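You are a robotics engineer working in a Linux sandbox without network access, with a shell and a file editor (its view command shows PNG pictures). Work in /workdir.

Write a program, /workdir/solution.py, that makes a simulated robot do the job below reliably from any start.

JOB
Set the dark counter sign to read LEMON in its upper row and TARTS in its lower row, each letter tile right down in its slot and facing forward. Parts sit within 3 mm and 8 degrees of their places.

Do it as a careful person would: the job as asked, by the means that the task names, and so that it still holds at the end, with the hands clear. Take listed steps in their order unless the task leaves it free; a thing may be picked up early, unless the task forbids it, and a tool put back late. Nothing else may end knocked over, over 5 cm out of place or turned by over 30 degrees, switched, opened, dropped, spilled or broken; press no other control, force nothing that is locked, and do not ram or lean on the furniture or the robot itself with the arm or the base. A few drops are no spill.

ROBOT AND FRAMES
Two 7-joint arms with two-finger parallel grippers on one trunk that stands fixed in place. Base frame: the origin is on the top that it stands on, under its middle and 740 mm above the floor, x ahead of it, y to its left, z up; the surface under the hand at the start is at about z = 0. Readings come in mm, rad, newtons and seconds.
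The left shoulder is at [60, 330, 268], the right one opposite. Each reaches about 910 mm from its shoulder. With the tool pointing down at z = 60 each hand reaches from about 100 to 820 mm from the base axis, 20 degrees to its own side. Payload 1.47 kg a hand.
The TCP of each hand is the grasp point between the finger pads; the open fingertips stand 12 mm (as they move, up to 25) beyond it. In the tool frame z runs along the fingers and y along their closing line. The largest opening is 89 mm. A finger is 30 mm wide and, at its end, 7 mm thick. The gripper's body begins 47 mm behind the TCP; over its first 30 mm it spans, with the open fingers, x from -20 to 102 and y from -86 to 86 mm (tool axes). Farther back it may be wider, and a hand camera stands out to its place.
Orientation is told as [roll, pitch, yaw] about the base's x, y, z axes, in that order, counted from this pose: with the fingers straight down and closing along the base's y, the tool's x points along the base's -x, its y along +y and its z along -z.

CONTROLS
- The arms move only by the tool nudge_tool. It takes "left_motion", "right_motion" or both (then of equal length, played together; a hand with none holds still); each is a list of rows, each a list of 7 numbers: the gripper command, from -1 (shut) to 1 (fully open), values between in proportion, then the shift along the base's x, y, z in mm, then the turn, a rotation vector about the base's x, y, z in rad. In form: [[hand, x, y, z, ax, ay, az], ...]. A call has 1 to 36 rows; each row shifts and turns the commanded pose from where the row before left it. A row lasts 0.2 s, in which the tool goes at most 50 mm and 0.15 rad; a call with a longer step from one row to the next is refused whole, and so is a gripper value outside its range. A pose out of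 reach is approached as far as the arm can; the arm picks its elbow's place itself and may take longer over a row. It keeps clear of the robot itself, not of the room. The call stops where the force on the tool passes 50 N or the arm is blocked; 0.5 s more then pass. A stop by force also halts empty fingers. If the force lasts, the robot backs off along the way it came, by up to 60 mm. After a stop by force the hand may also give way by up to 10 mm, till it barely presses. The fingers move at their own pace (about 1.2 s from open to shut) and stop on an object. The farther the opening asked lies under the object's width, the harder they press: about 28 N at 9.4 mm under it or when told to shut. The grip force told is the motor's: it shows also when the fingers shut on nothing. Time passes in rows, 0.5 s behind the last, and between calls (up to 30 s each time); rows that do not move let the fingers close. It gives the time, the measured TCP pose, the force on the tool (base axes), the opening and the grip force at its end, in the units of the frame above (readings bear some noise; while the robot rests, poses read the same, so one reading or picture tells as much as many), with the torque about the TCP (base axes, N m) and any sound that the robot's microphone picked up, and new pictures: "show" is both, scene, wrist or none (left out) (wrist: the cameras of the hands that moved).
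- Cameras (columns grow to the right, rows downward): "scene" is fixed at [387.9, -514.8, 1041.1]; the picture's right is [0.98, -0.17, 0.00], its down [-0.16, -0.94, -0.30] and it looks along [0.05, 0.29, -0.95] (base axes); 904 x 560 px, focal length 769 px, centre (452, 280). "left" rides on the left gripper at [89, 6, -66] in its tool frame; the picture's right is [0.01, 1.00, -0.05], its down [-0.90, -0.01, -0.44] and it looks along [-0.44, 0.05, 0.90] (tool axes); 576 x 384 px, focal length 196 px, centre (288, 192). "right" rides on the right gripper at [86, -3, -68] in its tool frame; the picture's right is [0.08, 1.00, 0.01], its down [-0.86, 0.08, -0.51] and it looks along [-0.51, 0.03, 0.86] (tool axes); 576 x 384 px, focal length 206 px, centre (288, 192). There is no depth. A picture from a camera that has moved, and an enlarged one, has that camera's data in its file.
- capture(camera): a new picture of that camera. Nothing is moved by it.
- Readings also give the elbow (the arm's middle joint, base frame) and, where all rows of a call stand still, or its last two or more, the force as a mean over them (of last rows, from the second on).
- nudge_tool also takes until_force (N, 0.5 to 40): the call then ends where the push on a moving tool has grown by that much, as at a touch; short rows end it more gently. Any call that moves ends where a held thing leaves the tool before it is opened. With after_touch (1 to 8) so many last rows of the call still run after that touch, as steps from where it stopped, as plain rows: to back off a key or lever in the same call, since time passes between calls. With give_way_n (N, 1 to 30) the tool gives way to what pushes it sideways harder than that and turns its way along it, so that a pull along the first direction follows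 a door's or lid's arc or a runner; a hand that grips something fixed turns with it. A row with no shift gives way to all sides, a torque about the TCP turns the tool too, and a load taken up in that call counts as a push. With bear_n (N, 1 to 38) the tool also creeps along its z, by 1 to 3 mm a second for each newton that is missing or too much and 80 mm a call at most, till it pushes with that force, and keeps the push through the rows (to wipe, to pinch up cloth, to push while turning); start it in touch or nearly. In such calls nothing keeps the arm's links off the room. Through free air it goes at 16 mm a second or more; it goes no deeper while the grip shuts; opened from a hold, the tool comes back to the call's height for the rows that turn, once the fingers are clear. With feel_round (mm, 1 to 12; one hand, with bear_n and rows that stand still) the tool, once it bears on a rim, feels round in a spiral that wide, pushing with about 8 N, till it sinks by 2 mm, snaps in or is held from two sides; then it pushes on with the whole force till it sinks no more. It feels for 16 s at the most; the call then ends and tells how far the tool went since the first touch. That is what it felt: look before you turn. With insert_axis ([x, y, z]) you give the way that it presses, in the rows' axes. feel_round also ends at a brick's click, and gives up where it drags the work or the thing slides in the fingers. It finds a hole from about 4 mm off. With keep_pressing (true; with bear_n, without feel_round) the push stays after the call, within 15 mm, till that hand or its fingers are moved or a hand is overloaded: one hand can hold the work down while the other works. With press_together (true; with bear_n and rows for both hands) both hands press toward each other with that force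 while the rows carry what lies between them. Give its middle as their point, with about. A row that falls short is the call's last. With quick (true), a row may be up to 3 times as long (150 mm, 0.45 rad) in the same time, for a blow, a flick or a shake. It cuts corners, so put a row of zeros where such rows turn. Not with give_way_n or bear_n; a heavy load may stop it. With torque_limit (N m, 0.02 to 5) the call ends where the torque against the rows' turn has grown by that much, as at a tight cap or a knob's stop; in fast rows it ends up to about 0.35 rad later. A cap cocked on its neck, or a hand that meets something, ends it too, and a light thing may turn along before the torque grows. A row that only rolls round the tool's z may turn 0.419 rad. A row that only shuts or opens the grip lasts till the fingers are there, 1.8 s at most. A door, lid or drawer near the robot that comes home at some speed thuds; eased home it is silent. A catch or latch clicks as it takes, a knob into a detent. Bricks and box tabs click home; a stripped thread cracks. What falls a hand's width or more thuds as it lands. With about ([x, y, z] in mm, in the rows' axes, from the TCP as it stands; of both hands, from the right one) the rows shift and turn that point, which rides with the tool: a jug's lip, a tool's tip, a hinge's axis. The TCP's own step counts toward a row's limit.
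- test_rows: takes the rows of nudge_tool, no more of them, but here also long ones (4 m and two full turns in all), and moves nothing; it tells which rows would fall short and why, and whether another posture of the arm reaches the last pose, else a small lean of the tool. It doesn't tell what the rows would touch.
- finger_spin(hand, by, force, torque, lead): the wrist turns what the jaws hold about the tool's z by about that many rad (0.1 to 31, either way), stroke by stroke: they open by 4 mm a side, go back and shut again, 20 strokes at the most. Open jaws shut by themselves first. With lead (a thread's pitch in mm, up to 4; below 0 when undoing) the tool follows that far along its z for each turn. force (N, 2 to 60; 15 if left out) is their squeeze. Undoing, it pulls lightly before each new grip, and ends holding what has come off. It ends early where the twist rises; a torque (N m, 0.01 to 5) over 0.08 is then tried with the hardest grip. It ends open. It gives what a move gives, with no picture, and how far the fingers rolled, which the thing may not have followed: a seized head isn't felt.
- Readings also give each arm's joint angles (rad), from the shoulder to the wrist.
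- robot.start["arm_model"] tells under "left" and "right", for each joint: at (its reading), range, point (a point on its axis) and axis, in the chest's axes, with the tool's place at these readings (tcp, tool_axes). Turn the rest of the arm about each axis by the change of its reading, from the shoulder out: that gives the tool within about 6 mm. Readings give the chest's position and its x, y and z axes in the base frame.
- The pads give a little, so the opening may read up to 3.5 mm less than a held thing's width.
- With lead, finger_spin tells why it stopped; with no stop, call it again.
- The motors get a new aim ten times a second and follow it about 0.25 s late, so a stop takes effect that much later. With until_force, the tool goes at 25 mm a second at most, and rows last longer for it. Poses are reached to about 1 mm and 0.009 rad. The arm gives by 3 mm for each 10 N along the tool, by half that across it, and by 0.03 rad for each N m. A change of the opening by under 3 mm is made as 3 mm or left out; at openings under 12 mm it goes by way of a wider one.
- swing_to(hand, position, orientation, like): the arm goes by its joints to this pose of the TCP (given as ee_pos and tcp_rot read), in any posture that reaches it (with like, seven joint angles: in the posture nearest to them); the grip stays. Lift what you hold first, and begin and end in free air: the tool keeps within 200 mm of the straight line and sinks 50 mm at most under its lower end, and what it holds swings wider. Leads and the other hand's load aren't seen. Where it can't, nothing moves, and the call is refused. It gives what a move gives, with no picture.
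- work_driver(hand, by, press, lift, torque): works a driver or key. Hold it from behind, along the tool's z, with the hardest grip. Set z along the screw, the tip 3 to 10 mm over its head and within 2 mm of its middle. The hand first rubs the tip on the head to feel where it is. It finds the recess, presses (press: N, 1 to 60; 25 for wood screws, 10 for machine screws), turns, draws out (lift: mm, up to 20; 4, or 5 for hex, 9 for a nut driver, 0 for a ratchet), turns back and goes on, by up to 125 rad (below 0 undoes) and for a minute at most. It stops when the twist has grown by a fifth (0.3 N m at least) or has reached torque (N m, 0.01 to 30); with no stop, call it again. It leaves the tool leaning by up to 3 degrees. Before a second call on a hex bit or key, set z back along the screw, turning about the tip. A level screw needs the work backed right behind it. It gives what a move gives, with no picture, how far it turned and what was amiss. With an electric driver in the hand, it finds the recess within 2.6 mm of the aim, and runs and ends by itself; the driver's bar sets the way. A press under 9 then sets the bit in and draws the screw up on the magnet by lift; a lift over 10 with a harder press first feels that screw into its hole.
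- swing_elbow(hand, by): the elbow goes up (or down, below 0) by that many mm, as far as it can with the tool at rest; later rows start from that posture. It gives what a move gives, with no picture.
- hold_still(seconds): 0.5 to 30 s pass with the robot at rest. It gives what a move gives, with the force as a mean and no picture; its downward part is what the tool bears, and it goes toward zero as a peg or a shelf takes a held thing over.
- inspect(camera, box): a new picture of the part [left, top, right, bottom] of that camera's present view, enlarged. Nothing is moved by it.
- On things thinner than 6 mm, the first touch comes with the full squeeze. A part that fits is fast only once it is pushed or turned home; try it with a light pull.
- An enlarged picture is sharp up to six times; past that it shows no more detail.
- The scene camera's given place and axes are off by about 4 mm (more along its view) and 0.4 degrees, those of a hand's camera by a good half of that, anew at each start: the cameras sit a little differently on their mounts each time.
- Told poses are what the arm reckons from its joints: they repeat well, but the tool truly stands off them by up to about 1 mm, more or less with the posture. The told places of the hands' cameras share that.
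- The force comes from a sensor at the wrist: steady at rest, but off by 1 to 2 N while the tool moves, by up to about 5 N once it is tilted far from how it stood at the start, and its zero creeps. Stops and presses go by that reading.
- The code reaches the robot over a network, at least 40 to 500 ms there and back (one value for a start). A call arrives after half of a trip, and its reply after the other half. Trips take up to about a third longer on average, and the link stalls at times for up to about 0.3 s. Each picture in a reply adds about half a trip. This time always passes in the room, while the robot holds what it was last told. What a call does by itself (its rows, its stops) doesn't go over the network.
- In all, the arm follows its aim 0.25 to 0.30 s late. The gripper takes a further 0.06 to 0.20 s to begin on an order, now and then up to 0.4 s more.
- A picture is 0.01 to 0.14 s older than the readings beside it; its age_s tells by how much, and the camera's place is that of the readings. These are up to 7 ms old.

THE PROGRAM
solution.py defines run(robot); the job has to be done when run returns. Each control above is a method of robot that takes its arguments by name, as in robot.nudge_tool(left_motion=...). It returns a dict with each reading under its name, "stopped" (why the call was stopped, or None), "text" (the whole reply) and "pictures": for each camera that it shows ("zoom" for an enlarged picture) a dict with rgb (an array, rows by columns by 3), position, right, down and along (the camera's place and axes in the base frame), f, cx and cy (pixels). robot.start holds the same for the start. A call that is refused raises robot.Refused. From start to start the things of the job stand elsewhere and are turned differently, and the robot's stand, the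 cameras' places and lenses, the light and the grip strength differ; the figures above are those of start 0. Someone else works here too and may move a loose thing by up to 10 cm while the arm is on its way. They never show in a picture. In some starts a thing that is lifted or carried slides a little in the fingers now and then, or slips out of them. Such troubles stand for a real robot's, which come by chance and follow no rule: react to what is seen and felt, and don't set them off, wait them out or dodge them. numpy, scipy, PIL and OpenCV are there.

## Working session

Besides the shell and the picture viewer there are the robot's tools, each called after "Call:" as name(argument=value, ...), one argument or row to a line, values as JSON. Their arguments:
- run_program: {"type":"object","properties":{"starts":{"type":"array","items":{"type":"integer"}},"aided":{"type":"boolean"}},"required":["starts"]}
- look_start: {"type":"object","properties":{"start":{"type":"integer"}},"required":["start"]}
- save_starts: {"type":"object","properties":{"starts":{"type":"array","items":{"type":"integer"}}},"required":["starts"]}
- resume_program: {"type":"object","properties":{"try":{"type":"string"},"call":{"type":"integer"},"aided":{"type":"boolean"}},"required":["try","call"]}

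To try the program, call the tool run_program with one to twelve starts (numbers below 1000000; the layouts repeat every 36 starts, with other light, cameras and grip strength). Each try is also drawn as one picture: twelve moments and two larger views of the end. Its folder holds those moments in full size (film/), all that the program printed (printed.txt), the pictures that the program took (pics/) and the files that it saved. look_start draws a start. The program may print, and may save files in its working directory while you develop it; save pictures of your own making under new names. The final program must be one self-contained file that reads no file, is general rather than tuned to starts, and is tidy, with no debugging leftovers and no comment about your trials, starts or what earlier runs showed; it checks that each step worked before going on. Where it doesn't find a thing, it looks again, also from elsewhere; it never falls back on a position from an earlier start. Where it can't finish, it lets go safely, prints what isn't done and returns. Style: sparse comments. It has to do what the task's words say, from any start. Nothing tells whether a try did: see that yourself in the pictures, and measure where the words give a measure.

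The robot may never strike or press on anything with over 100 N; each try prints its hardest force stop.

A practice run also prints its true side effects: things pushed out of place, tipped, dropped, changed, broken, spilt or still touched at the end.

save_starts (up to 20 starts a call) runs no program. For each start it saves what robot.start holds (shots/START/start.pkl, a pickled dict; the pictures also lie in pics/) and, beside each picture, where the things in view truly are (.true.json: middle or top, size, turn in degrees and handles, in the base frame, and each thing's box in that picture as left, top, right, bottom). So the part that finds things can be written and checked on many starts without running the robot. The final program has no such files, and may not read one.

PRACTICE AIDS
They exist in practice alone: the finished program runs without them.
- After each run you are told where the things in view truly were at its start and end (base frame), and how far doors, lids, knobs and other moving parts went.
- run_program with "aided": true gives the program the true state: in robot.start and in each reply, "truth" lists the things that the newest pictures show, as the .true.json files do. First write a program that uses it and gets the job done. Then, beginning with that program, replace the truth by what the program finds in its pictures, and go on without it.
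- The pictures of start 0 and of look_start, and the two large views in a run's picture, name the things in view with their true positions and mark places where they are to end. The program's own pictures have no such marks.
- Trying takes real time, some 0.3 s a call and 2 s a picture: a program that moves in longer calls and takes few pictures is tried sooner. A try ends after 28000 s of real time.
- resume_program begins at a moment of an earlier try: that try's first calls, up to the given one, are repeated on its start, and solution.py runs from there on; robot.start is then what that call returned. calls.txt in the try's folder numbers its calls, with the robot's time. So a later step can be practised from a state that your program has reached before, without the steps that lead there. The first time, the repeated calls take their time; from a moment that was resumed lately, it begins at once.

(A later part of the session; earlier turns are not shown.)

```bash
cd /workdir && ls && wc src/*.py && ls runs | tail -20
```

```text
build.sh
col.py
dry.py
ed.py
exp
faces.pkl
kin
kin.py
lib.py
mk_glyphs.py
mont.py
o1.txt
o2.txt
ov.py
pics
rec.py
replay.py
runs
shots
solution.py
src
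src_bak1
src_bak2
start0
summ.sh
t_a.py
t_b.py
t_cal.py
t_cal2.py
t_calls.py
t_card.py
t_col.py
t_drop.py
t_eval.py
t_fing.py
t_g.py
t_geo.py
t_grip.py
t_h.py
t_lay.py
t_mat.py
t_plan.py
t_rack.py
t_scene.py
t_sec.py
t_sec2.py
t_self.py
t_shape.py
t_show.py
t_surv.py
t_wall.py
t_way.py
t_way2.py
truth.py
view
   122    560   4224 src/a_geometry.py
   169   1290   8962 src/b_arm.py
   204   1119  10147 src/c_view.py
   249   1454  11191 src/d_fit.py
   284   1665  15866 src/e_things.py
   398   2353  21029 src/f_rig.py
   283   1829  15633 src/g_scene.py
   280   1698  15277 src/h_look.py
   174   1415  10714 src/i_plan.py
   340   1666  16038 src/j_job.py
  2503  15049 129081 total
021_start2
021_start29
022_start15
022_start17
022_start18
022_start21
022_start5
022_start9
023_start17
023_start18
023_start20
023_start4
023_start6
023_start9
024_start10
024_start11
024_start20
024_start3
024_start7
024_start8
```

```bash
cd /workdir && cat src/j_job.py
```

```text
# ---------------------------------------------------------------- the job

UPRIGHT = RESTS[:1]
LYING = RESTS[1:3] + tuple((axes @ FLIP[:3, :3], height) for axes, height in RESTS[1:3])
PATIENCE = 10  # setbacks in a row after which the robot gives up


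def lane_part(work, lane, start, end):
    """Tool poses along the lane from one height above the grasp to another."""
    ends = np.vstack([0 * Z, lane.bends])
    between = sorted((z for z in ends[:, 2] if min(start, end) < z < max(start, end)), reverse=bool(start > end))
    return [shifted(work, [np.interp(z, ends[:, 2], column) for column in ends.T]) for z in (*between, end)]


def as_held(tile):
    """The held tile's turn and height when the hand points down and all but touches the counter."""
    depth = max(tile.bounds(0)[:, 2].max(), tip_reach(tile.span(Y)) + 3)
    return [(TOOL_DOWN @ tile.pose[:3, :3], (depth - tile.pose[2, 3]) / tile.scale)]


def letter_for(seat):
    return WORDS[seat.row][seat.column]


def is_right(tile):
    return tile.letter == letter_for(tile.seat) and angle_between(tile.pose, tile.seat.pose) < 0.1


class Setter:
    def __init__(self, robot):
        self.scene = Scene()
        self.rig = Rig(robot, self.scene)
        self.scout, self.planner = Scout(self.rig, self.scene), Planner(self.rig, self.scene)
        self.mapped, self.thorough, self.urgencies, self.finished = False, False, {}, set()

    def empty_seats(self):
        return [seat for seat in self.scene.sign.seats() if not self.scene.tile_in(seat)]

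    def set_seats(self):
        return {tile.seat[1:] for tile in self.scene.tiles if tile.in_sign() and is_right(tile) and not tile.proud}

    def pairs(self):
        """The empty seats, each with a tile for it or None."""
        free, pairs = [tile for tile in self.scene.tiles if not tile.in_sign()], []
        for seat in self.empty_seats():
            tile = min((t for t in free if t.letter == letter_for(seat)), key=lambda t: bool(t.seat), default=None)
            free = [t for t in free if t is not tile]
            pairs.append((seat, tile))
        return pairs

    def holds(self, hand, span):
        return span - 4.5 < self.rig.width(hand) < span + 2

    def check_hold(self, hand):
        if not self.holds(hand, self.rig.held[hand].span(Y)):
            self.rig.held[hand] = None
            raise Surprise("the tile has left the fingers")

    def leave(self, hand, work, lane):
        rig = self.rig
        height, top = (rig.aim[hand] - work)[2, 3], lane.bends[-1, 2]
        if rig.line(hand, *lane_part(work, lane, height, top)):
            rig.move(hand, *lane_part(work, lane, (rig.aim[hand] - work)[2, 3], top))
            raise Surprise("the way up was interrupted")

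    def pick(self, tile, move):
        rig, scout, (hand, grasp, lane, *_) = self.rig, self.scout, move
        tile.tries.append((hand, grasp))
        rig.go(hand, lane.joints[-1], [lane.joints])
        rig.set_grip(hand, grasp.span + PLAY)
        scout.confirm(tile, scout.glance(hand, tile))
        work = tile.pose @ grasp.pose
        hover = tile.bounds(0)[:, 2].max() + 8 - apply(work, finger_balls(grasp.span)[:, :3])[:, 2].min()
        try:
            rig.creep(hand, *lane_part(work, lane, np.inf, hover))
            scout.confirm(tile, rig.close_up(hand, tile.bounds(25)))
            work = tile.pose @ grasp.pose
            rig.creep(hand, *lane_part(work, lane, hover, hover - 3), *lane_part(work, lane, hover - 3, 0))
            in_hand, free = (inverse(rig.tool(hand)) @ tile.pose)[:3, 3], rig.load(hand)
            in_hand[1] = TANG_HALF[2] * tile.scale * grasp.pose[2, 1]
            rig.set_grip(hand, 0)
            DEBUG.append(("width", round(rig.width(hand) - grasp.span, 1), rig.now[f"{hand}_contact_force"], rig.now[f"{hand}_grasp_force"]))
            if not self.holds(hand, grasp.span):
                rig.set_grip(hand, grasp.span + PLAY)
                raise Surprise("the fingers did not close squarely on the tile")
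            if tile.seat and rig.is_caught(hand, free):
                rig.line(hand, work)
                rig.set_grip(hand, grasp.span + PLAY)
                raise Trouble("the tile does not come out of its slot")
            self.scene.tiles.remove(tile)
            rig.held[hand], tile.pose, tile.seat, tile.views = tile, frame(in_hand, grasp.pose[:3, :3].T), None, []
        finally:
            self.leave(hand, work, lane)

    def bring(self, hand, goals):
        """Carries the held tile over a goal, or else over a free place; gives that goal and the lane down to it."""
        rig, planner, tile = self.rig, self.planner, self.rig.held[hand]
        for _ in range(5):
            found = planner.delivery(hand, goals)
            for rests in (UPRIGHT, LYING, as_held(tile)):
                found = found or planner.delivery(hand, planner.resting_places(tile, rests))
            if not found:
                raise Surprise("there is no place to put the tile down")
            (goal, lane), planned = found, tile.pose
            rig.go(hand, lane.joints[-1], [lane.joints])
            self.check_hold(hand)
            seen = self.scout.see_grip(hand)
            tile.pose = planned if seen is None else seen
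            if seen is None and goal.seat:
                goals = []
            elif tile.offset(planned) < 3:
                break
        return goal, lane

    def put(self, hand, goals):
        rig, scout, tile = self.rig, self.scout, self.rig.held[hand]
        goal, lane = self.bring(hand, goals if tile.attempts < 3 else [])
        view = scout.glance(hand, tile.placed(goal.pose))
        if goal.seat:
            scout.confirm_rack(goal.seat.rack, view)
        tile.attempts += 1
        place = goal.seat or goal
        work = place.pose @ inverse(tile.pose)
        try:
            rig.creep(hand, *lane_part(work, lane, np.inf, LIFT + 8))
            self.check_hold(hand)
            if tile.attempts == 1 and (seen := scout.see_grip(hand)) is not None and tile.offset(seen) > 6.5:
                raise Trouble("the tile seems to have slid in the fingers")
            if goal.seat:
                scout.confirm_rack(goal.seat.rack, rig.close_up(hand, tile.placed(place.pose).bounds(35)))
            work = place.pose @ inverse(tile.pose)
            if rig.line(hand, *lane_part(work, lane, LIFT + 8, LIFT - 2), step=3.0, until_force=4.0):
                raise Trouble("the tile touches too early")
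            free = rig.load(hand)
            rig.line(hand, shifted(work, -2 * Z), step=1.5, until_force=4.0)
            self.check_hold(hand)
            if goal.seat:
                self.insert(hand, work, free)
            down = (rig.tool(hand) - work)[2, 3] < 1.5
            rig.set_grip(hand, tile.span(Y) + PLAY)
            rig.back_off(hand, shifted(rig.aim[hand], 10 * Z))
            rig.held[hand], tile.pose, tile.seat = None, place.pose, goal.seat
            tile.tries, tile.looks, tile.attempts, tile.proud = [], 0, 0, bool(goal.seat)
            self.scene.tiles.append(tile)
            tile.proud = tile.proud and not (down and scout.sits_home(hand, tile))
        finally:
            self.leave(hand, work, lane)
        if not goal.seat:
            scout.confirm(tile, rig.close_up(hand, tile.bounds(40)))

    def insert(self, hand, work, free):
        """Pushes the held tile, which touches the mouth of its tight slot, as deep as the grip can."""
        rig, touch = self.rig, self.rig.tool(hand)

        def push(force):
            upright = rig.tool(hand)
            rig.bear(hand, np.r_[upright[:2, 3], work[2, 3] - 2], free + force)
            rig.line(hand, shifted(upright, (rig.tool(hand) - upright)[2, 3] * Z))

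        def has_entered():
            self.check_hold(hand)
            return rig.tool(hand)[2, 3] < min(max(touch[2, 3] - 2.5, work[2, 3] + 6), work[2, 3] + 9)

        DEBUG.append(("touch", (rig.tool(hand) - work)[:3, 3].round(1), rig.now[f"{hand}_contact_force"], rig.now["time_s"]))
        if (touch - work)[2, 3] > SLOT_DEPTH + 3.5:
            raise Trouble("the tile touches too early")
        push(16)
        DEBUG.append(("push", (rig.tool(hand) - work)[:3, 3].round(1)))
        if has_entered():
            return
        found = rig.feel_down(hand, 11.0)
        DEBUG.append(("feel", (rig.tool(hand) - work)[:3, 3].round(1), found))
        if not (has_entered() or found or rig.is_caught(hand, free)):
            rig.back_off(hand, shifted(touch, 8 * Z))
            raise Trouble("the tile does not find its slot")
        push(16)

    def press(self, tile):
        """Rocks and presses a tile home with the fingertips, which also measures its height."""
        rig, scout = self.rig, self.scout
        move = self.planner.pressing(tile)
        if not move:
            raise Surprise("a tile cannot be reached to press it down")
        hand, grasp, lane, *_ = move
        tile.tries.append((hand, grasp))
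        rig.go(hand, lane.joints[-1], [lane.joints])
        scout.confirm_rack(tile.seat.rack, scout.glance(hand, tile))
        rig.set_grip(hand, 0)
        work = tile.pose @ grasp.pose
        top = work[:3, 3] - STANDOFF * Z
        try:
            rig.creep(hand, *lane_part(work, lane, np.inf, LIFT - 4))
            free = rig.load(hand)
            rig.line(hand, shifted(work, -(STANDOFF + 4) * Z), step=1.5, until_force=4.0)
            for aside, force in ((0, 27), (2, 30), (-2, 33), (0, 38)):
                rig.bear(hand, top + aside * tile.pose[:3, 0] - 4 * Z, free + force)
                height = rig.tool(hand)[2, 3] - top[2]
                DEBUG.append(("press", round(height, 1)))
                if height < 0.8:
                    break
            rig.back_off(hand, shifted(work, (height + 6) * Z))
        finally:
            self.leave(hand, work, lane)
        rig.set_grip(hand, NARROW)
        if abs(height) > 2.5:
            raise Surprise("a tile does not stand at its height in the sign")
        tile.proud = False

    def carry(self, tile, goals, cornered=False):
        """Moves the tile to one of the goals, if one grasp can do that."""
        move = self.planner.transfer(tile, goals, cornered)
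        if move:
            print("carry", tile.letter, tile.pose[:3, 3].round(), move.hand, round(move.cost, 1), move.grasp.pose[:3, 2].round(1), move.goal.pose[:3, 3].round(), self.rig.now["time_s"])
            self.pick(tile, move)
            self.put(move.hand, [move.goal])
        return bool(move)

    def set_aside(self, tile):
        """Stands the tile, or else lays it, where it can be read and grasped afresh."""
        tile.relays += 1
        ways = ((UPRIGHT, False), (LYING, False), (UPRIGHT + LYING, True))
        return tile.relays <= 8 and any(self.carry(tile, self.planner.resting_places(tile, rests), cornered)
                                        for rests, cornered in ways)

    def correct(self, tile):
        """Reads a tile in the sign that may not belong there, and takes it out if it does not."""
        tile.letter, tile.looks = None, 0
        self.scout.read_tiles(lambda: False, [tile])
        if tile in self.scene.tiles and tile.in_sign() and not is_right(tile) and not self.set_aside(tile):
            raise Surprise("a wrong tile stands in the sign")

    def goals_for(self, tile):
        return [Goal(seat.pose, seat, 0) for seat in self.empty_seats() if letter_for(seat) == tile.letter]

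    def urgency(self, seat, tile):
        """Awkward moves come first, while the slots beside them are empty; then the lower row."""
        if seat not in self.urgencies:
            move = self.planner.transfer(tile, [Goal(seat.pose, seat, 0)])
            self.urgencies[seat] = (move.cost if move else 9) + 0.5 * seat.row
        return self.urgencies[seat]

    def advance(self):
        """Makes one move toward the finished sign."""
        self.scout.read_tiles(lambda: all(tile for _, tile in self.pairs()))
        pairs = self.pairs()
        missing = "".join(letter_for(seat) for seat, tile in pairs if not tile)
        unread = [tile for tile in self.scene.tiles if missing and not tile.letter and not tile.seat]
        if not pairs or any(self.set_aside(tile) for tile in unread):
            return
        for seat, tile in sorted((pair for pair in pairs if pair[1]), key=lambda pair: -self.urgency(*pair)):
            if self.carry(tile, [Goal(seat.pose, seat, 0)]) or self.set_aside(tile):
                return
        self.thorough = True
        raise Surprise(f"no tile is found for {missing}" if missing else "no grasp is found for the remaining tiles")

    def proofread(self):
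        """Reads the sign afresh; a face that cannot be seen keeps the letter read before."""
        tiles = {tile: tile.letter for tile in self.scene.tiles if tile.in_sign()}
        for tile in tiles:
            tile.letter, tile.looks, tile.views = None, 3, []
        try:
            self.scout.read_tiles(lambda: False, tiles)
        finally:
            DEBUG.append(("proofread", "".join(tile.letter or "?" for tile in tiles)))
            for tile, letter in tiles.items():
                tile.letter = tile.letter or letter

    def step(self):
        """Does the next thing; whether all is done."""
        rig, scene = self.rig, self.scene
        loaded = [hand for hand in HANDS if rig.held[hand]]
        for hand in loaded:
            self.check_hold(hand)
        if not self.mapped:
            self.scout.survey(self.thorough)
            self.mapped, self.urgencies = True, {}
            print("surveyed", len(self.scene.tiles), self.rig.now["time_s"])
        elif loaded:
            self.put(loaded[0], self.goals_for(rig.held[loaded[0]]))
        elif doubtful := [tile for tile in scene.tiles if tile.in_sign() and not is_right(tile)]:
            self.correct(doubtful[0])
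        elif proud := [tile for tile in scene.tiles if tile.in_sign() and tile.proud]:
            self.press(proud[0])
        elif self.empty_seats():
            self.advance()
        else:
            self.proofread()
            return len(self.set_seats()) == len(scene.sign.seats())
        return False

    def work(self):
        self.scout.look_round()
        setbacks, record, done = 0, 0, False
        while not done and setbacks < PATIENCE:
            try:
                done = self.step()
            except Trouble as trouble:
                print(f"Trying again: {trouble}")
                setbacks += 1
                if isinstance(trouble, Surprise) or setbacks % 3 == 0:
                    self.mapped = False
            if self.scene.tiles:
                self.finished = self.set_seats()
            if len(self.finished) > record:
                setbacks, record = 0, len(self.finished)

    def let_go(self, hand):
        """Puts the held tile on a free place, or failing that on whatever lies below it."""
        rig = self.rig
        try:
            if not self.mapped:
                self.scout.survey(False)
            self.put(hand, [])
        except Trouble:
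            if rig.held[hand]:
                above = rig.aim[hand]
                rig.line(hand, shifted(above, (self.scene.level - above[2, 3]) * Z), step=3.0, until_force=4.0)
                rig.set_grip(hand, rig.width(hand) + PLAY)
                rig.held[hand] = None
                rig.line(hand, above)

    def withdraw(self):
        for hand in HANDS:
            try:
                if self.rig.held[hand]:
                    self.let_go(hand)
                self.rig.rise(hand, TALL)
            except Trouble as trouble:
                print(f"The {hand} hand could not withdraw: {trouble}")


def run(robot):
    setter = Setter(robot)
    setter.work()
    setter.withdraw()
    left = [f"{letter} (letter {column + 1} of {word})" for row, word in enumerate(WORDS)
            for column, letter in enumerate(word) if (row, column) not in setter.finished]
    print(f"Not set: {', '.join(left)}." if left else f"The sign reads {' '.join(WORDS)}.")
```

```bash
cd /workdir && cat src/g_scene.py src/h_look.py
```

```text
# ---------------------------------------------------------------- finding the things

CELL = 4.0
TALL = 205.0


def evidence(views, points, solids=()):
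    """Shares of the materials on the sight lines through the points; one good sight of the counter counts fully."""
    total = sum(v.materials(points) * v.worth(points, solids)[:, None] for v in views)
    seen = total[:, SEEN] + 0.003
    return np.c_[ramp(total[:, COUNTER] / np.minimum(seen, 1.5), 0.1, 0.6), total[:, PALE:SEEN] / seen[:, None]]


def best_views(views, points, solids, count):
    worth = [v.worth(points, solids).mean() for v in views]
    return [views[k] for k in np.argsort(worth)[::-1][:count] if worth[k] > 0.1 * max(worth)]


def skin(centre, half, spacing):
    """Points spread over a box's faces, and the area (along the normal) that each stands for."""
    counts = np.maximum(np.rint(2 * half / spacing), 1)
    points, areas = [], []
    for k in range(3):
        part = grid(*[(-1, 1) if i == k else (2 * np.arange(n) + 1) / n - 1 for i, n in enumerate(counts)])
        points.append(centre + part * half)
        areas.append(np.tile(np.eye(3)[k] * 4 * half.prod() / half[k] / len(part), (len(part), 1)))
    return np.vstack(points), np.vstack(areas)


class Silhouettes:
    """Rates poses of a tile near a point by how they cover what is pale there and is not yet explained."""
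    PARTS = (skin(np.zeros(3), TILE_HALF, 7.0), skin((TANG_HALF[2] - TILE_FOOT) * Z, TANG_HALF, 7.0))
    OFFSETS = np.linspace(-66, 66, 67)

    def __init__(self, views, point, scene):
        self.point, self.scene, self.patches = point, scene, []
        for view in views:
            sight = frame(view.eye, Rotation.align_vectors([point - view.eye], [Z])[0].as_matrix())
            reach = norm(point - view.eye)
            gains = scene.tile_gains(view, apply(sight, grid(self.OFFSETS, self.OFFSETS, [reach])[:, [1, 0, 2]]))
            self.patches.append((sight, reach, gains.reshape(2, len(self.OFFSETS), -1)))

    def rate(self, poses):
        gained, covered = 0, 0
        for sight, reach, gains in self.patches:
            local = inverse(sight) @ poses
            for (points, areas), gain in zip(self.PARTS, gains):
                spots = apply(local, points * self.scene.scale)
                pixels = (reach * spots[..., :2] / spots[..., 2:] - self.OFFSETS[0]) / np.diff(self.OFFSETS)[0]
                shown = np.abs(local[:, 2, :3] @ areas.T)
                said = sample(gain, pixels)
                gained, covered = gained + np.sum(shown * said, 1), covered + np.sum(shown * (0.2 + 0.8 * (said != 0)), 1)
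        return gained, gained / covered

    def climb(self, poses, free, random):
        for size in np.geomspace(1, 0.08, 8):
            best = poses[np.argsort(-self.rate(poses)[0])[:10]]
            steps = random.normal(size=(12, len(best), 6)) * free * size * (5, 5, 5, 0.3, 0.3, 0.3)
            turns = turn(steps[..., 3:].reshape(-1, 3)).reshape(12, -1, 3, 3)
            poses = np.vstack([best, *frame(best[:, :3, 3] + steps[..., :3], turns @ best[:, :3, :3])])
        gained, share = self.rate(poses)
        return gained.max(), share[gained.argmax()], poses[gained.argmax()]

    def guesses(self, random):
        """The best pose for each way of resting, and the best pose of any kind: (gain, share, pose), best first."""
        found = []
        yaws = turn(np.outer(np.linspace(0, 2 * np.pi, 240), Z))
        for axes, height in RESTS:
            places = self.point + random.normal(0, 6, (len(yaws), 3))
            places[:, 2] = self.scene.level + height * self.scene.scale
            found.append(self.climb(frame(places, yaws @ axes), np.array([1, 1, 0, 0, 0, 1]), random))
        if max(found, key=lambda f: f[0])[1] < 0.7:
            turns = Rotation.from_quat(random.normal(size=(900, 4))).as_matrix()
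            gain, share, pose = self.climb(frame(self.point + random.normal(0, 4, (900, 3)), turns), 1, random)
            found.append((0.85 * gain, share, pose))
        return sorted(found, key=lambda f: -f[0])


class Scene:
    def __init__(self):
        self.level, self.scale, self.measured = -5.0, 0.97, False
        self.counter = self.sign = self.card = None
        self.blocks, self.tiles, self.clutter, self.views, self.body = [], [], [], [], []
        self.random = np.random.default_rng(0)

    def racks(self):
        return [rack for rack in (self.sign, *self.blocks) if rack]

    def solids(self, *but):
        return [s for thing in (self.card, *self.racks(), *self.tiles) if thing and thing not in but
                for s in thing.solids()]

    def tall_solids(self):
        return (self.card.solids() if self.card else []) + self.clutter + self.counter.neighbours()

    def obstacles(self, *but):
        return self.solids(self.card, *but) + self.tall_solids()

    def bare(self, eye, points):
        """Whether nothing but the counter should be seen at these points of its plane."""
        if self.counter is None:
            return np.ones(len(points), bool)
        return (self.counter.inset(points) > 15) & ~hidden(eye, points, self.solids(), 8)

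    def tile_in(self, seat):
        return next((tile for tile in self.tiles if tile.seat == seat), None)

    def refit(self, thing, views, unknowns, reaches):
        others = self.solids(thing)
        return tally(fit(lambda: [Outline(view, thing, others) for view in views], unknowns, reaches))

    def refit_rack(self, rack, view):
        """Fits a rack and the tiles in it to one picture; whether it still stands about where it stood."""
        tiles = [tile for tile in self.tiles if tile.seat and tile.seat.rack is rack]
        others = {thing: self.solids(thing) for thing in (rack, *(tile for tile in tiles if not tile.proud))}
        before = shifted(rack.pose, (self.level - rack.pose[2, 3]) * Z)
        sliding, best = freedom(rack, (3, 3, 0.3, 0, 0, 0.03)), (0.55, before)

        def change(values=0.0):
            sliding.change(values)
            for tile in tiles:
                tile.reseat()

        for aside, coarse in ((0, ()), (0, (14, 10, 7)), (-9, (7,)), (9, (7,))):
            rack.pose = before @ frame(aside * X)
            change()
            outlines = fit(lambda: [Outline(view, thing, rest) for thing, rest in others.items()],
                           [Unknown(sliding.doubts, change)], (*coarse, 5, 3, 2, 1.2, 0.8))
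            moved = ramp(norm((rack.pose - before)[:3, 3]), 3, 7)
            best = max(best, (rack_match(outlines) - 0.17 * moved, rack.pose), key=lambda fitted: fitted[0])
            if best[0] > 0.8:
                break
        rack.pose = best[1]
        change()
        DEBUG.append(("rack", round(best[0], 2), tally(outlines)[1], (rack.pose - before)[:3, 3].round(1), round(57.3 * angle_between(rack.pose, before), 1)))
        return best[1] is not before

    def newcomers(self, view, point):
        """Area in square mm near the point where the counter was bare and now is not."""
        spots = grid(*[np.arange(-100, 101, CELL)] * 2, [0])
        around = norm(spots) < 100
        spots += (point[0], point[1], self.level)
        sight = view.materials(spots)
        covered = around & (sight[:, SEEN] > 0.99) & (sight[:, PALE:SEEN].sum(1) > 0.7) & self.bare(view.eye, spots)
        covered &= ~hidden(view.eye, spots, self.clutter + self.body, 15) & (evidence(self.views, spots)[:, COUNTER] > 0.9)
        return ndimage.binary_opening(covered.reshape(51, 51)).sum() * CELL ** 2

    def cells(self):
        """A grid over the counter, and where in it the counter was not seen."""
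        xs, ys = (np.arange(low, high, CELL) for low, high in zip(self.counter.low, self.counter.high))
        cells = apply(self.counter.pose, grid(xs, ys, [self.level]))
        taken = evidence(self.views, cells + 10 * Z)[:, COUNTER] < 0.6
        return cells.reshape(len(xs), len(ys), 3), taken.reshape(len(xs), len(ys))

    def find_stands(self):
        """Finds the card, the sign and the blocks."""
        self.sign, self.card, self.blocks, self.tiles = None, None, [], []
        cells, taken = self.cells()
        near, layers = ndimage.binary_dilation(taken, iterations=6), {}

        def layer(height):
            if height not in layers:
                layers[height] = np.tile(np.float32([1, 0, 0, 0]), taken.shape + (1,))
                layers[height][near] = evidence(self.views, cells[near] + height * Z)
            return layers[height]

        def find(thing):
            vacant = (distance_to(self.solids() + self.body, cells + 0.5 * Z) > 0) & (self.counter.inset(cells) > 20)
            spots = np.argwhere((ndimage.distance_transform_edt(taken & vacant) > 22 / CELL)[::2, ::2]) * 2
            yaws = turn(np.outer(np.radians(np.arange(0, 360, 4)), Z))
            scores = np.zeros((len(yaws), len(spots)))
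            for probe in thing.probes():
                shifts = np.rint((yaws @ probe[:3])[:, :2] * thing.scale / CELL).astype(int)
                at = np.clip(spots + shifts[:, None], 0, np.array(taken.shape) - 1)
                said = layer(round(probe[2] * thing.scale)) @ probe[3:]
                scores += np.where(vacant, said, np.minimum(said, 0))[at[..., 0], at[..., 1]]
            if not scores.size or scores.max() < 0.85:
                return None
            yaw, spot = np.unravel_index(scores.argmax(), scores.shape)
            thing.score = scores.max()
            return self._settle(thing, frame(cells[tuple(spots[spot])], self.counter.pose[:3, :3] @ yaws[yaw]))

        self.card = find(Card())
        self.sign = find(Rack(self.scale, len(WORDS[0])))
        while len(self.blocks) < 4 and (block := find(Rack(self.scale, 4))):
            self.blocks.append(block)

    def views_of(self, thing):
        """The best wide pictures of each half of the thing."""
        points = thing.edges[::3, :3]
        halves = (apply(thing.pose, points[side * points[:, 0] > 0]) for side in (-1, 1))
        return list(dict.fromkeys(v for half in halves for v in best_views(self.views, half, self.solids(thing), 4)))

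    def _settle(self, thing, rough):
        thing.pose, results = rough, []
        views = self.views_of(thing)
        for thing.pose, thing.scale in thing.variants(rough):
            unknowns = [freedom(thing, SLIDING)]
            if isinstance(thing, Card) or not self.measured:
                unknowns.append(resizing(thing, 0.05))
            match, _ = self.refit(thing, views, unknowns, (14, 10, 7, 5, 3, 2))
            results.append((match, thing.pose, thing.scale))
        match, thing.pose, thing.scale = max(results, key=lambda r: r[0])
        thing.matches = [r[0] for r in results]
        return thing if match > 0.3 else None

    def tile_gains(self, view, points):
        """What the view says for a further tile's body, and for its tang, on the sight lines through the points."""
        beyond = view.eye + (points - view.eye) * (view.eye[2] - self.level) / np.maximum(view.eye[2] - points[:, 2:], 1)
        counter, pale, wood, dark, seen = view.materials(points).T
        new = ~hidden(view.eye, beyond, self.solids(*self.racks()), 1.5) & (self.counter.inset(beyond) > 10)
        on_wood = hidden(view.eye, beyond, self.solids(self.card, *self.tiles), 1.5)
        body = (pale + 0.3 * (seen - counter - pale - wood - dark)) * new - counter - 0.8 * (wood + dark)
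        tang = (wood + dark + 0.3 * pale) * new * ~on_wood - counter - 0.5 * pale
        return np.float32([body, tang]) * ~hidden(view.eye, points + 25 * unit(view.eye - points), self.solids())

    def find_tiles(self):
        self.tiles = []
        crest = self.scale * grid(np.linspace(-12, 12, 5), [0], (17, 20))
        for seat in (seat for rack in self.racks() for seat in rack.seats()):
            free, pale, wood, dark = evidence(self.views, apply(seat.pose, crest), self.solids(*self.tiles)).mean(0)
            if pale > 2 * (wood + dark) and free < 0.7:
                self.tiles.append(Tile(seat.pose, self.scale, seat))
        cells, taken = self.cells()
        near = ndimage.binary_dilation(taken, iterations=4) & (self.counter.inset(cells) > 15)
        points = cells[near][:, None] + np.arange(5, 115, 6)[:, None] * Z
        free, pale, wood, dark = evidence(self.views, points.reshape(-1, 3)).T
        filled = np.zeros(taken.shape + points.shape[1:2], np.float32)
        filled[near] = ((1 - free) * ramp(pale - 2 * (wood + dark), 0.3, 0.6)).reshape(len(points), -1)
        filled[near] *= distance_to(self.solids() + self.body, points) > 5
        likely = filled[near] > 0.2
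        worth = np.array([view.worth(points[likely], self.solids()) for view in self.views])
        gains = np.array([self.tile_gains(view, points[likely])[0] for view in self.views])
        likely[likely] = np.sum(worth * gains, 0) > 0.3 * worth.sum(0) + 0.02
        filled[near] *= likely
        for _ in range(25):
            bulk = ndimage.gaussian_filter(filled, (2, 2, 1.3), mode="constant")[near]
            if bulk.max() < 0.08:
                break
            point = points[np.unravel_index(bulk.argmax(), bulk.shape)]
            tile = self.tile_at(point)
            if tile:
                self.tiles.append(tile)
            filled[near] *= (norm(points - point) > 22) & (distance_to(tile.solids() if tile else [], points) > 6)

    def tile_at(self, point, close_ups=()):
        """The loose tile that the pictures show near the point, if any."""
        views = best_views(self.views, point[None] + 15 * Z, self.solids(), 6 - len(close_ups)) + list(close_ups)
        if len(views) < 2:
            return None
        guesses = Silhouettes(views, point, self).guesses(self.random)
        rated = []
        for gain, share, pose in guesses:
            tile = Tile(pose, self.scale)
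            if share > 0.3 and gain > max(0.6 * guesses[0][0], 220 * len(views)):
                match, _ = self.refit(tile, close_ups or views, [tile.freedom()], (4, 3, 2, 1.2))
                if match + share > 0.95 and distance_to(self.solids(), tile.bounds(-4)).min() > 0:
                    rated.append((match + 0.5 * gain / guesses[0][0] + 0.05 * tile.pose[2, 2], tile))
        DEBUG.append((point, [(round(g), round(s, 2)) for g, s, _ in guesses], np.round([r[0] for r in rated], 2)))
        return max(rated, key=lambda r: r[0])[1] if rated else None

    def find_clutter(self):
        """Whatever is large and unknown, or was not seen, counts as tall; a glass jar shows by its lid."""
        cells, known = self.cells()[0][::2, ::2], self.solids() + self.body
        points = cells + np.array([0.5, 50, 165])[:, None, None, None] * Z
        total = sum(v.materials(points) * v.worth(points, known)[..., None] for v in self.views)
        seen, apart = total[..., SEEN], distance_to(known, points[0])
        taken = total[..., COUNTER] < np.minimum(0.5 * seen, 1)
        lid = total[2, ..., WOOD] + total[2, ..., DARK] > 0.6 * seen[2] + 0.002
        lid &= ndimage.binary_dilation(taken[1] & (apart > 10), iterations=4)
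< truncated lines 273-296 >
...nit__(self, rig, scene):
        self.rig, self.scene, self.known, self.alarms = rig, scene, [], []
        self.room_views = [rig.view(name, picture) for name, picture in rig.robot.start["pictures"].items()]
        scene.counter = Counter(self.room_views)

    def learn_room(self, views):
        self.room_views += views
        for camera in self.rig.cameras.values():
            camera.learn_grey(self.room_views, self.scene.counter)
        self.scene.counter = Counter(self.room_views)

    def forget(self):
        """Lifts both hands above anything that may stand on the counter, and takes all of it as unknown."""
        scene = self.scene
        for hand in HANDS:
            self.rig.rise(hand, TALL + 24)
        scene.tiles, scene.blocks, scene.sign, scene.card = [], [], None, None
        scene.clutter = [box(frame(), (-2000, -2000, -500), (2000, 2000, TALL))]

    def look_round(self):
        """Turns each hand on the spot, to be sure of the wall before the arms travel."""
        rig, views = self.rig, []
        self.forget()
        for hand in HANDS:
            try:
                rig.set_grip(hand, NARROW)
                way = -np.copysign(1.45, rig.joints(hand)[6])
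                for _ in range(2):
                    rig.go(hand, rig.joints(hand) + way * np.eye(7)[6], alone=True)
                    views.append(rig.photo(hand))
            except Trouble as trouble:
                print(f"The {hand} hand cannot look round: {trouble}")
        self.learn_room(views)

    def sweep(self, views, thorough):
        """Adds wide pictures until each spot within reach was seen from several sides."""
        rig, scene = self.rig, self.scene
        circle = turn(np.outer(np.arange(14) * np.pi / 7, Z)) @ (95, 0, 20)
        spots = np.vstack([grid(np.arange(-300, 1000, 45), np.arange(-1100, 1100, 45), [20]), circle,
                           *(circle + arm.shoulder * (1, 1, 0) for arm in rig.arms.values())])
        spots = spots[(scene.counter.inset(spots) > 40) & (norm(spots) < 900) & (distance_to(rig.body, spots) > 15)]

        def quality(eyes, seen):
            rays = eyes[:, None] - spots
            return ramp(unit(rays) @ SIGHT_WAYS.T, 0.75, 0.95) * (seen * np.minimum(1, 450 / norm(rays)) ** 2)[..., None]

        def gain(eyes, seen):
            return np.mean(np.exp(-have.sum(1)) - np.exp(-np.maximum(have, quality(eyes, seen)).sum(2)), 1)

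        for _ in range(22):
            have = quality(np.array([v.eye for v in views]), np.array([v.worth(spots) > 0 for v in views])).max(0)
            hand, gained = rig.seek_view(HANDS, rig.eyes_over(spots, 60, 320, 400, 500), spots, gain)
            if hand is None:
                break
            views.append(rig.photo(hand))
            if gained < (0.005 if thorough else 0.015):
                break
        return views

    def survey(self, thorough):
        """Maps the counter afresh; tiles that have not moved keep their letters."""
        rig, scene = self.rig, self.scene
        self.known = scene.tiles or self.known
        self.forget()
        if scene.measured:
            scene.views = self.sweep([rig.photo(hand) for hand in HANDS], thorough)
        else:
            scene.views = self.sweep([v for v in self.room_views if v.camera.name in HANDS], thorough)
            self.learn_room([v for v in scene.views if v not in self.room_views])
        scene.find_stands()
        if scene.sign and not scene.measured:
            self.calibrate()
            scene.find_stands()
        if scene.sign is None:
            raise Surprise("the sign is not to be seen")
        scene.find_tiles()
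        scene.find_clutter()
        for k, tile in enumerate(scene.tiles):
            tile.proud = tile.in_sign()
            for old in self.known:
                if old.in_sign() and tile.in_sign() and old.seat[1:] == tile.seat[1:]:
                    old.pose, old.views = tile.pose @ inverse(old.seat.pose) @ old.pose, []
                if old.same_place(tile.pose) and bool(old.seat) == bool(tile.seat):
                    scene.tiles[k], old.seat, old.looks = old, tile.seat, 0
                    if old.seat:
                        old.reseat()

    def view_sign(self, hands, way):
        """A close-up of the sign from about that direction, or None."""
        rig, sign = self.rig, self.scene.sign
        points = sign.bounds(1)[1::2]

        def gain(eyes, seen):
            rays = eyes - sign.pose[:3, 3]
            return np.exp(5 * (unit(rays) @ unit(way) - 1)) * np.minimum(1, 380 / norm(rays)) * seen.mean(1) ** 3

        hand, _ = rig.seek_view(hands, rig.eyes_over(points, 300, 300, 400), points, gain)
        return rig.close_up(hand, sign.bounds(15)) if hand else None

    def trace_sign(self, view):
        """The sign's outline as this picture alone has it, or None; the map stays as it is."""
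        sign, others = self.scene.sign, self.scene.solids(self.scene.sign)
        pose, scale, best = sign.pose, sign.scale, (0.72, [None])
        for shift in grid((0, -6, 6), (0, -5, 5), [0]):
            sign.pose = pose @ frame(shift)
            outlines = fit(lambda: [Outline(view, sign, others)], [freedom(sign, SLIDING), resizing(sign, 0.04)],
                           (8, 6, 4, 3, 2, 1.2, 0.8))
            best = max(best, (rack_match(outlines), outlines), key=lambda fitted: fitted[0])
            sign.pose, sign.scale = pose, scale
        return best[1][0]

    def calibrate(self):
        """Takes pictures of the sign and the fingers, from which all later measures follow."""
        rig, views, fingers = self.rig, [], []
        for hand, first in zip(HANDS, (0.5, -0.5)):
            for heading, width in zip(first + np.array([0, 2.1, 4.2]), (80, 50, NARROW)):
                views.append(self.view_sign([hand], np.array([np.cos(heading), np.sin(heading), 1.9])))
                rig.set_grip(hand, width)
                tips = apply(rig.tool(hand), grid((-5, 25), (-width / 2 - 22, width / 2 + 22), (-15, 30)))
                fingers.append(Fingers(rig.close_up(hand, tips), rig.width(hand)))
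        if not self.measure([view for view in views if view], fingers):
            for hand in HANDS:
                rig.cameras[hand].error = np.zeros(6)
            self.room_views = [v for v in self.room_views if v.camera.name not in HANDS] + list(map(rig.photo, HANDS))
            raise Surprise("the pictures of the sign do not agree")

    def measure(self, views, fingers):
        """Fits the hand cameras' mounts, the counter's height and the set's size; whether the pictures agree."""
        scene, sign = self.scene, self.scene.sign
        traced = [outline for view in views if (outline := self.trace_sign(view))]
        views = [outline.view for outline in traced]
        cameras, shifts = [self.rig.cameras[hand] for hand in HANDS], grid(*[np.arange(-12, 13)] * 3)
        for camera in cameras:
            contrast = sum(pair.contrast(shifts) for pair in fingers if pair.view.camera is camera)
            camera.error[:3] -= shifts[contrast.argmax()] @ camera.mount[:3, :3]
        unknowns = [freedom(sign, (10, 10, 8, 0, 0, 0.2)), resizing(sign, 0.04),
                    *map(mounting, cameras), *map(wobble, views)]

        def finger_outlines():
            return [Outline(pair.view, pair, behind_robot=False) for pair in fingers]

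        traced += fit(finger_outlines, unknowns, (2, 1.5, 1))
        for reach in (30, 10) if views else ():
            solve(traced, unknowns, reach)
        outlines = fit(lambda: [Outline(v, sign, scene.solids(sign)) for v in views] + finger_outlines(), unknowns,
                       (2, 1.2, 0.8, 0.8))
        agreeing = [rack_match([o]) > 0.72 and norm(o.view.error[:3]) < 2.2 for o in outlines if o.thing is sign]
        print("calibrated", np.round([rack_match([o]) if o.thing is sign else o.hits().mean() for o in outlines], 2), sign.pose[:3, 3].round(1), round(sign.scale * 242, 1), np.round([norm(v.error[:3]) for v in views], 1))
        if len(agreeing) >= 3 and all(agreeing):
            scene.level, scene.scale, scene.measured = sign.pose[2, 3], sign.scale, True
        return scene.measured

    def legibility(self, faces, eyes, seen):
        """For each eye and face (tile, side), how well it could be read; seen holds the faces' corners."""
        rays = eyes[:, None] - np.array([tile.pose[:3, 3] for tile, _ in faces])
        slant = np.sum(unit(rays) * [side * tile.pose[:3, 1] for tile, side in faces], -1)
        whole = seen.reshape(len(eyes), len(faces), -1).all(2)
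        return ramp(slant, 0.17, 0.45) * ramp(norm(rays), 650, 400) * ramp(unit(rays)[..., 2], 0.3, 0.55) * whole

    def read_tiles(self, enough, among=None):
        """Reads faces until enough() holds or no unread face can be seen."""
        rig, scene = self.rig, self.scene
        for _ in range(25):
            faces = [(tile, side) for tile in scene.tiles if not tile.letter and tile.looks < 5 and tile in (among or [tile])
                     for side in ((-1,) if tile.back_known else (-1, 1)) if side * tile.pose[2, 1] > -0.5]
            if enough() or not faces:
                return
            points = np.vstack([tile.face(side, (-11, 11), (-15, 15), 1.0) for tile, side in faces])
            hand, _ = rig.seek_view(HANDS, rig.eyes_over(points, 260, 230, 380), points,
                                    lambda eyes, seen: np.sum(self.legibility(faces, eyes, seen) ** 2, 1))
            if hand is None:
                return
            eye = (rig.tool(hand) @ rig.cameras[hand].mount)[:3, 3]
            seen = rig.in_sight(hand, rig.tool(hand), points) & ~hidden(eye, points, rig.body + scene.solids())
            legible = self.legibility(faces, eye[None], seen)[0]
            for (tile, side), worth in zip(faces, legible):
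                if worth > 0.6 * legible.max():
                    self.read_tile(tile, rig.close_up(hand, tile.bounds(14)))

    def read_tile(self, tile, view):
        scene = self.scene
        tile.looks += 1
        tile.views = tile.views[-2:] + [view]
        match, count = self.fit_tile(tile, tile.views)
        if match < (0.55 if tile.seat else 0.8) and count > 25:
            scene.tiles.remove(tile)
            rival = scene.tile_at(tile.pose[:3, 3], tile.views)
            better = self.fit_tile(rival, tile.views)[0] if rival else 0
            print("rival", tile.pose[:3, 3].round(), round(match, 2), round(better, 2), count)
            if better > match + 0.05:
                tile.pose, tile.seat, tile.back_known, match = rival.pose, None, False, better
            if match > 0.45 or len(tile.views) < 2:
                scene.tiles.append(tile)
        side = int(np.sign((view.eye - tile.pose[:3, 3]) @ tile.pose[:3, 1]))
        if match > 0.5 and view.shows(tile.face(side, (-10, 0, 10), (-13, 0, 13), 1.0), scene.solids(tile)).all():
            letter = read_face(view, tile, side)
            if letter is not None:
                tile.pose = tile.pose @ FLIP if (side > 0) == bool(letter) else tile.pose
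                tile.letter, tile.back_known = letter or None, True
        if tile.seat:
            tile.reseat()

    def fit_tile(self, tile, close_ups):
        """Fits the tile to its pictures; gives the tally for the last close-up."""
        others = self.scene.solids(tile)
        if tile.seat:
            views, unknowns = close_ups[-1:], [freedom(tile, (1, 1, 0.5, 0.01, 0.01, 0.02))]
        else:
            views = best_views(self.scene.views, tile.bounds(0), others, 3) + close_ups
            unknowns = [tile.freedom(), *map(wobble, close_ups)]
        outlines = fit(lambda: [Outline(view, tile, others) for view in views], unknowns, (4, 3, 2, 1.2, 0.8))
        return tally([o for o in outlines if o.view is close_ups[-1]])

    def glance(self, hand, tile):
        """A picture of the tile's surroundings, which must hold nothing new."""
        middle = tile.pose[:3, 3]
        view = self.rig.close_up(hand, middle + grid((-80, 80), (-80, 80), (-middle[2], 0)))
        area = self.scene.newcomers(view, middle)
        if area:
            print("newcomer", area)
        if area > 250 and not any(norm(middle - place) < 20 for place in self.alarms):
            self.alarms.append(middle)
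            raise Surprise("something new stands in the way")
        return view

    def confirm(self, tile, view):
        """Refines the tile's pose from a near picture, which must show it in its place unless that is hidden."""
        scene, reaches = self.scene, (5, 3, 2, 1.2, 0.8)
        if tile.seat:
            self.confirm_rack(tile.seat.rack, view)
            unknown, reaches = freedom(tile, (0.4, 0.4, 0, 0.01, 0.01, 0.02)), reaches[2:]
        else:
            unknown = tile.freedom() if tile.lies_level() else freedom(tile, (1, 1, 1, 0.03, 0.03, 0.03))
        before = tile.pose
        match, count = scene.refit(tile, [view], [unknown], reaches)
        DEBUG.append(("tile", round(match, 2), count, (tile.pose - before)[:3, 3].round(1), round(57.3 * angle_between(tile.pose, before), 1)))
        if count > 12 and (match < 0.55 or norm((tile.pose - before)[:3, 3]) > (3 if tile.seat else 8)):
            tile.pose, tile.letter, tile.back_known, tile.views = before, None, False, []
            raise Surprise("a tile is not seen where it should be")
        if tile.seat or count <= 12:
            tile.pose = before

    def confirm_rack(self, rack, view):
        if not self.scene.refit_rack(rack, view):
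            raise Surprise("a stand is not seen where it was")

    def see_grip(self, hand):
        """The held tile's pose between the fingers, or None if the picture does not show it clearly."""
        rig, tile = self.rig, self.rig.held[hand]
        if abs(tile.pose[1, 2]) > 0.5:
            return None
        view = rig.close_up(hand, rig.carried(hand).bounds(18))
        rating, pose = Section(view, rig.tool(hand), tile, self.scene.solids()).find_held()
        DEBUG.append(("grip", round(rating, 2), (pose - tile.pose)[:3, 3].round(1), round(57.3 * angle_between(pose, tile.pose), 1)))
        if rating < CLEARLY:
            return None
        return pose if tile.offset(pose) > 1.5 else tile.pose

    def sits_home(self, hand, tile):
        """Whether the tile between the open fingers is seen to stand upright and right down in its slot."""
        view, tool = self.rig.close_up(hand, tile.bounds(30)), self.rig.tool(hand)
        if not self.scene.refit_rack(tile.seat.rack, view):
            return False
        tool = tool @ frame(Y * (inverse(tool) @ tile.pose)[:3, 3])
        section = Section(view, tool, tile.placed(inverse(tool) @ tile.pose), self.scene.solids(tile))
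        rating, height, lean = section.find_seated()
        DEBUG.append(("sits", round(rating, 2), round(height, 1), round(57.3 * lean, 1)))
        return rating > CLEARLY and height < 1.8 and abs(lean) < 0.055
```

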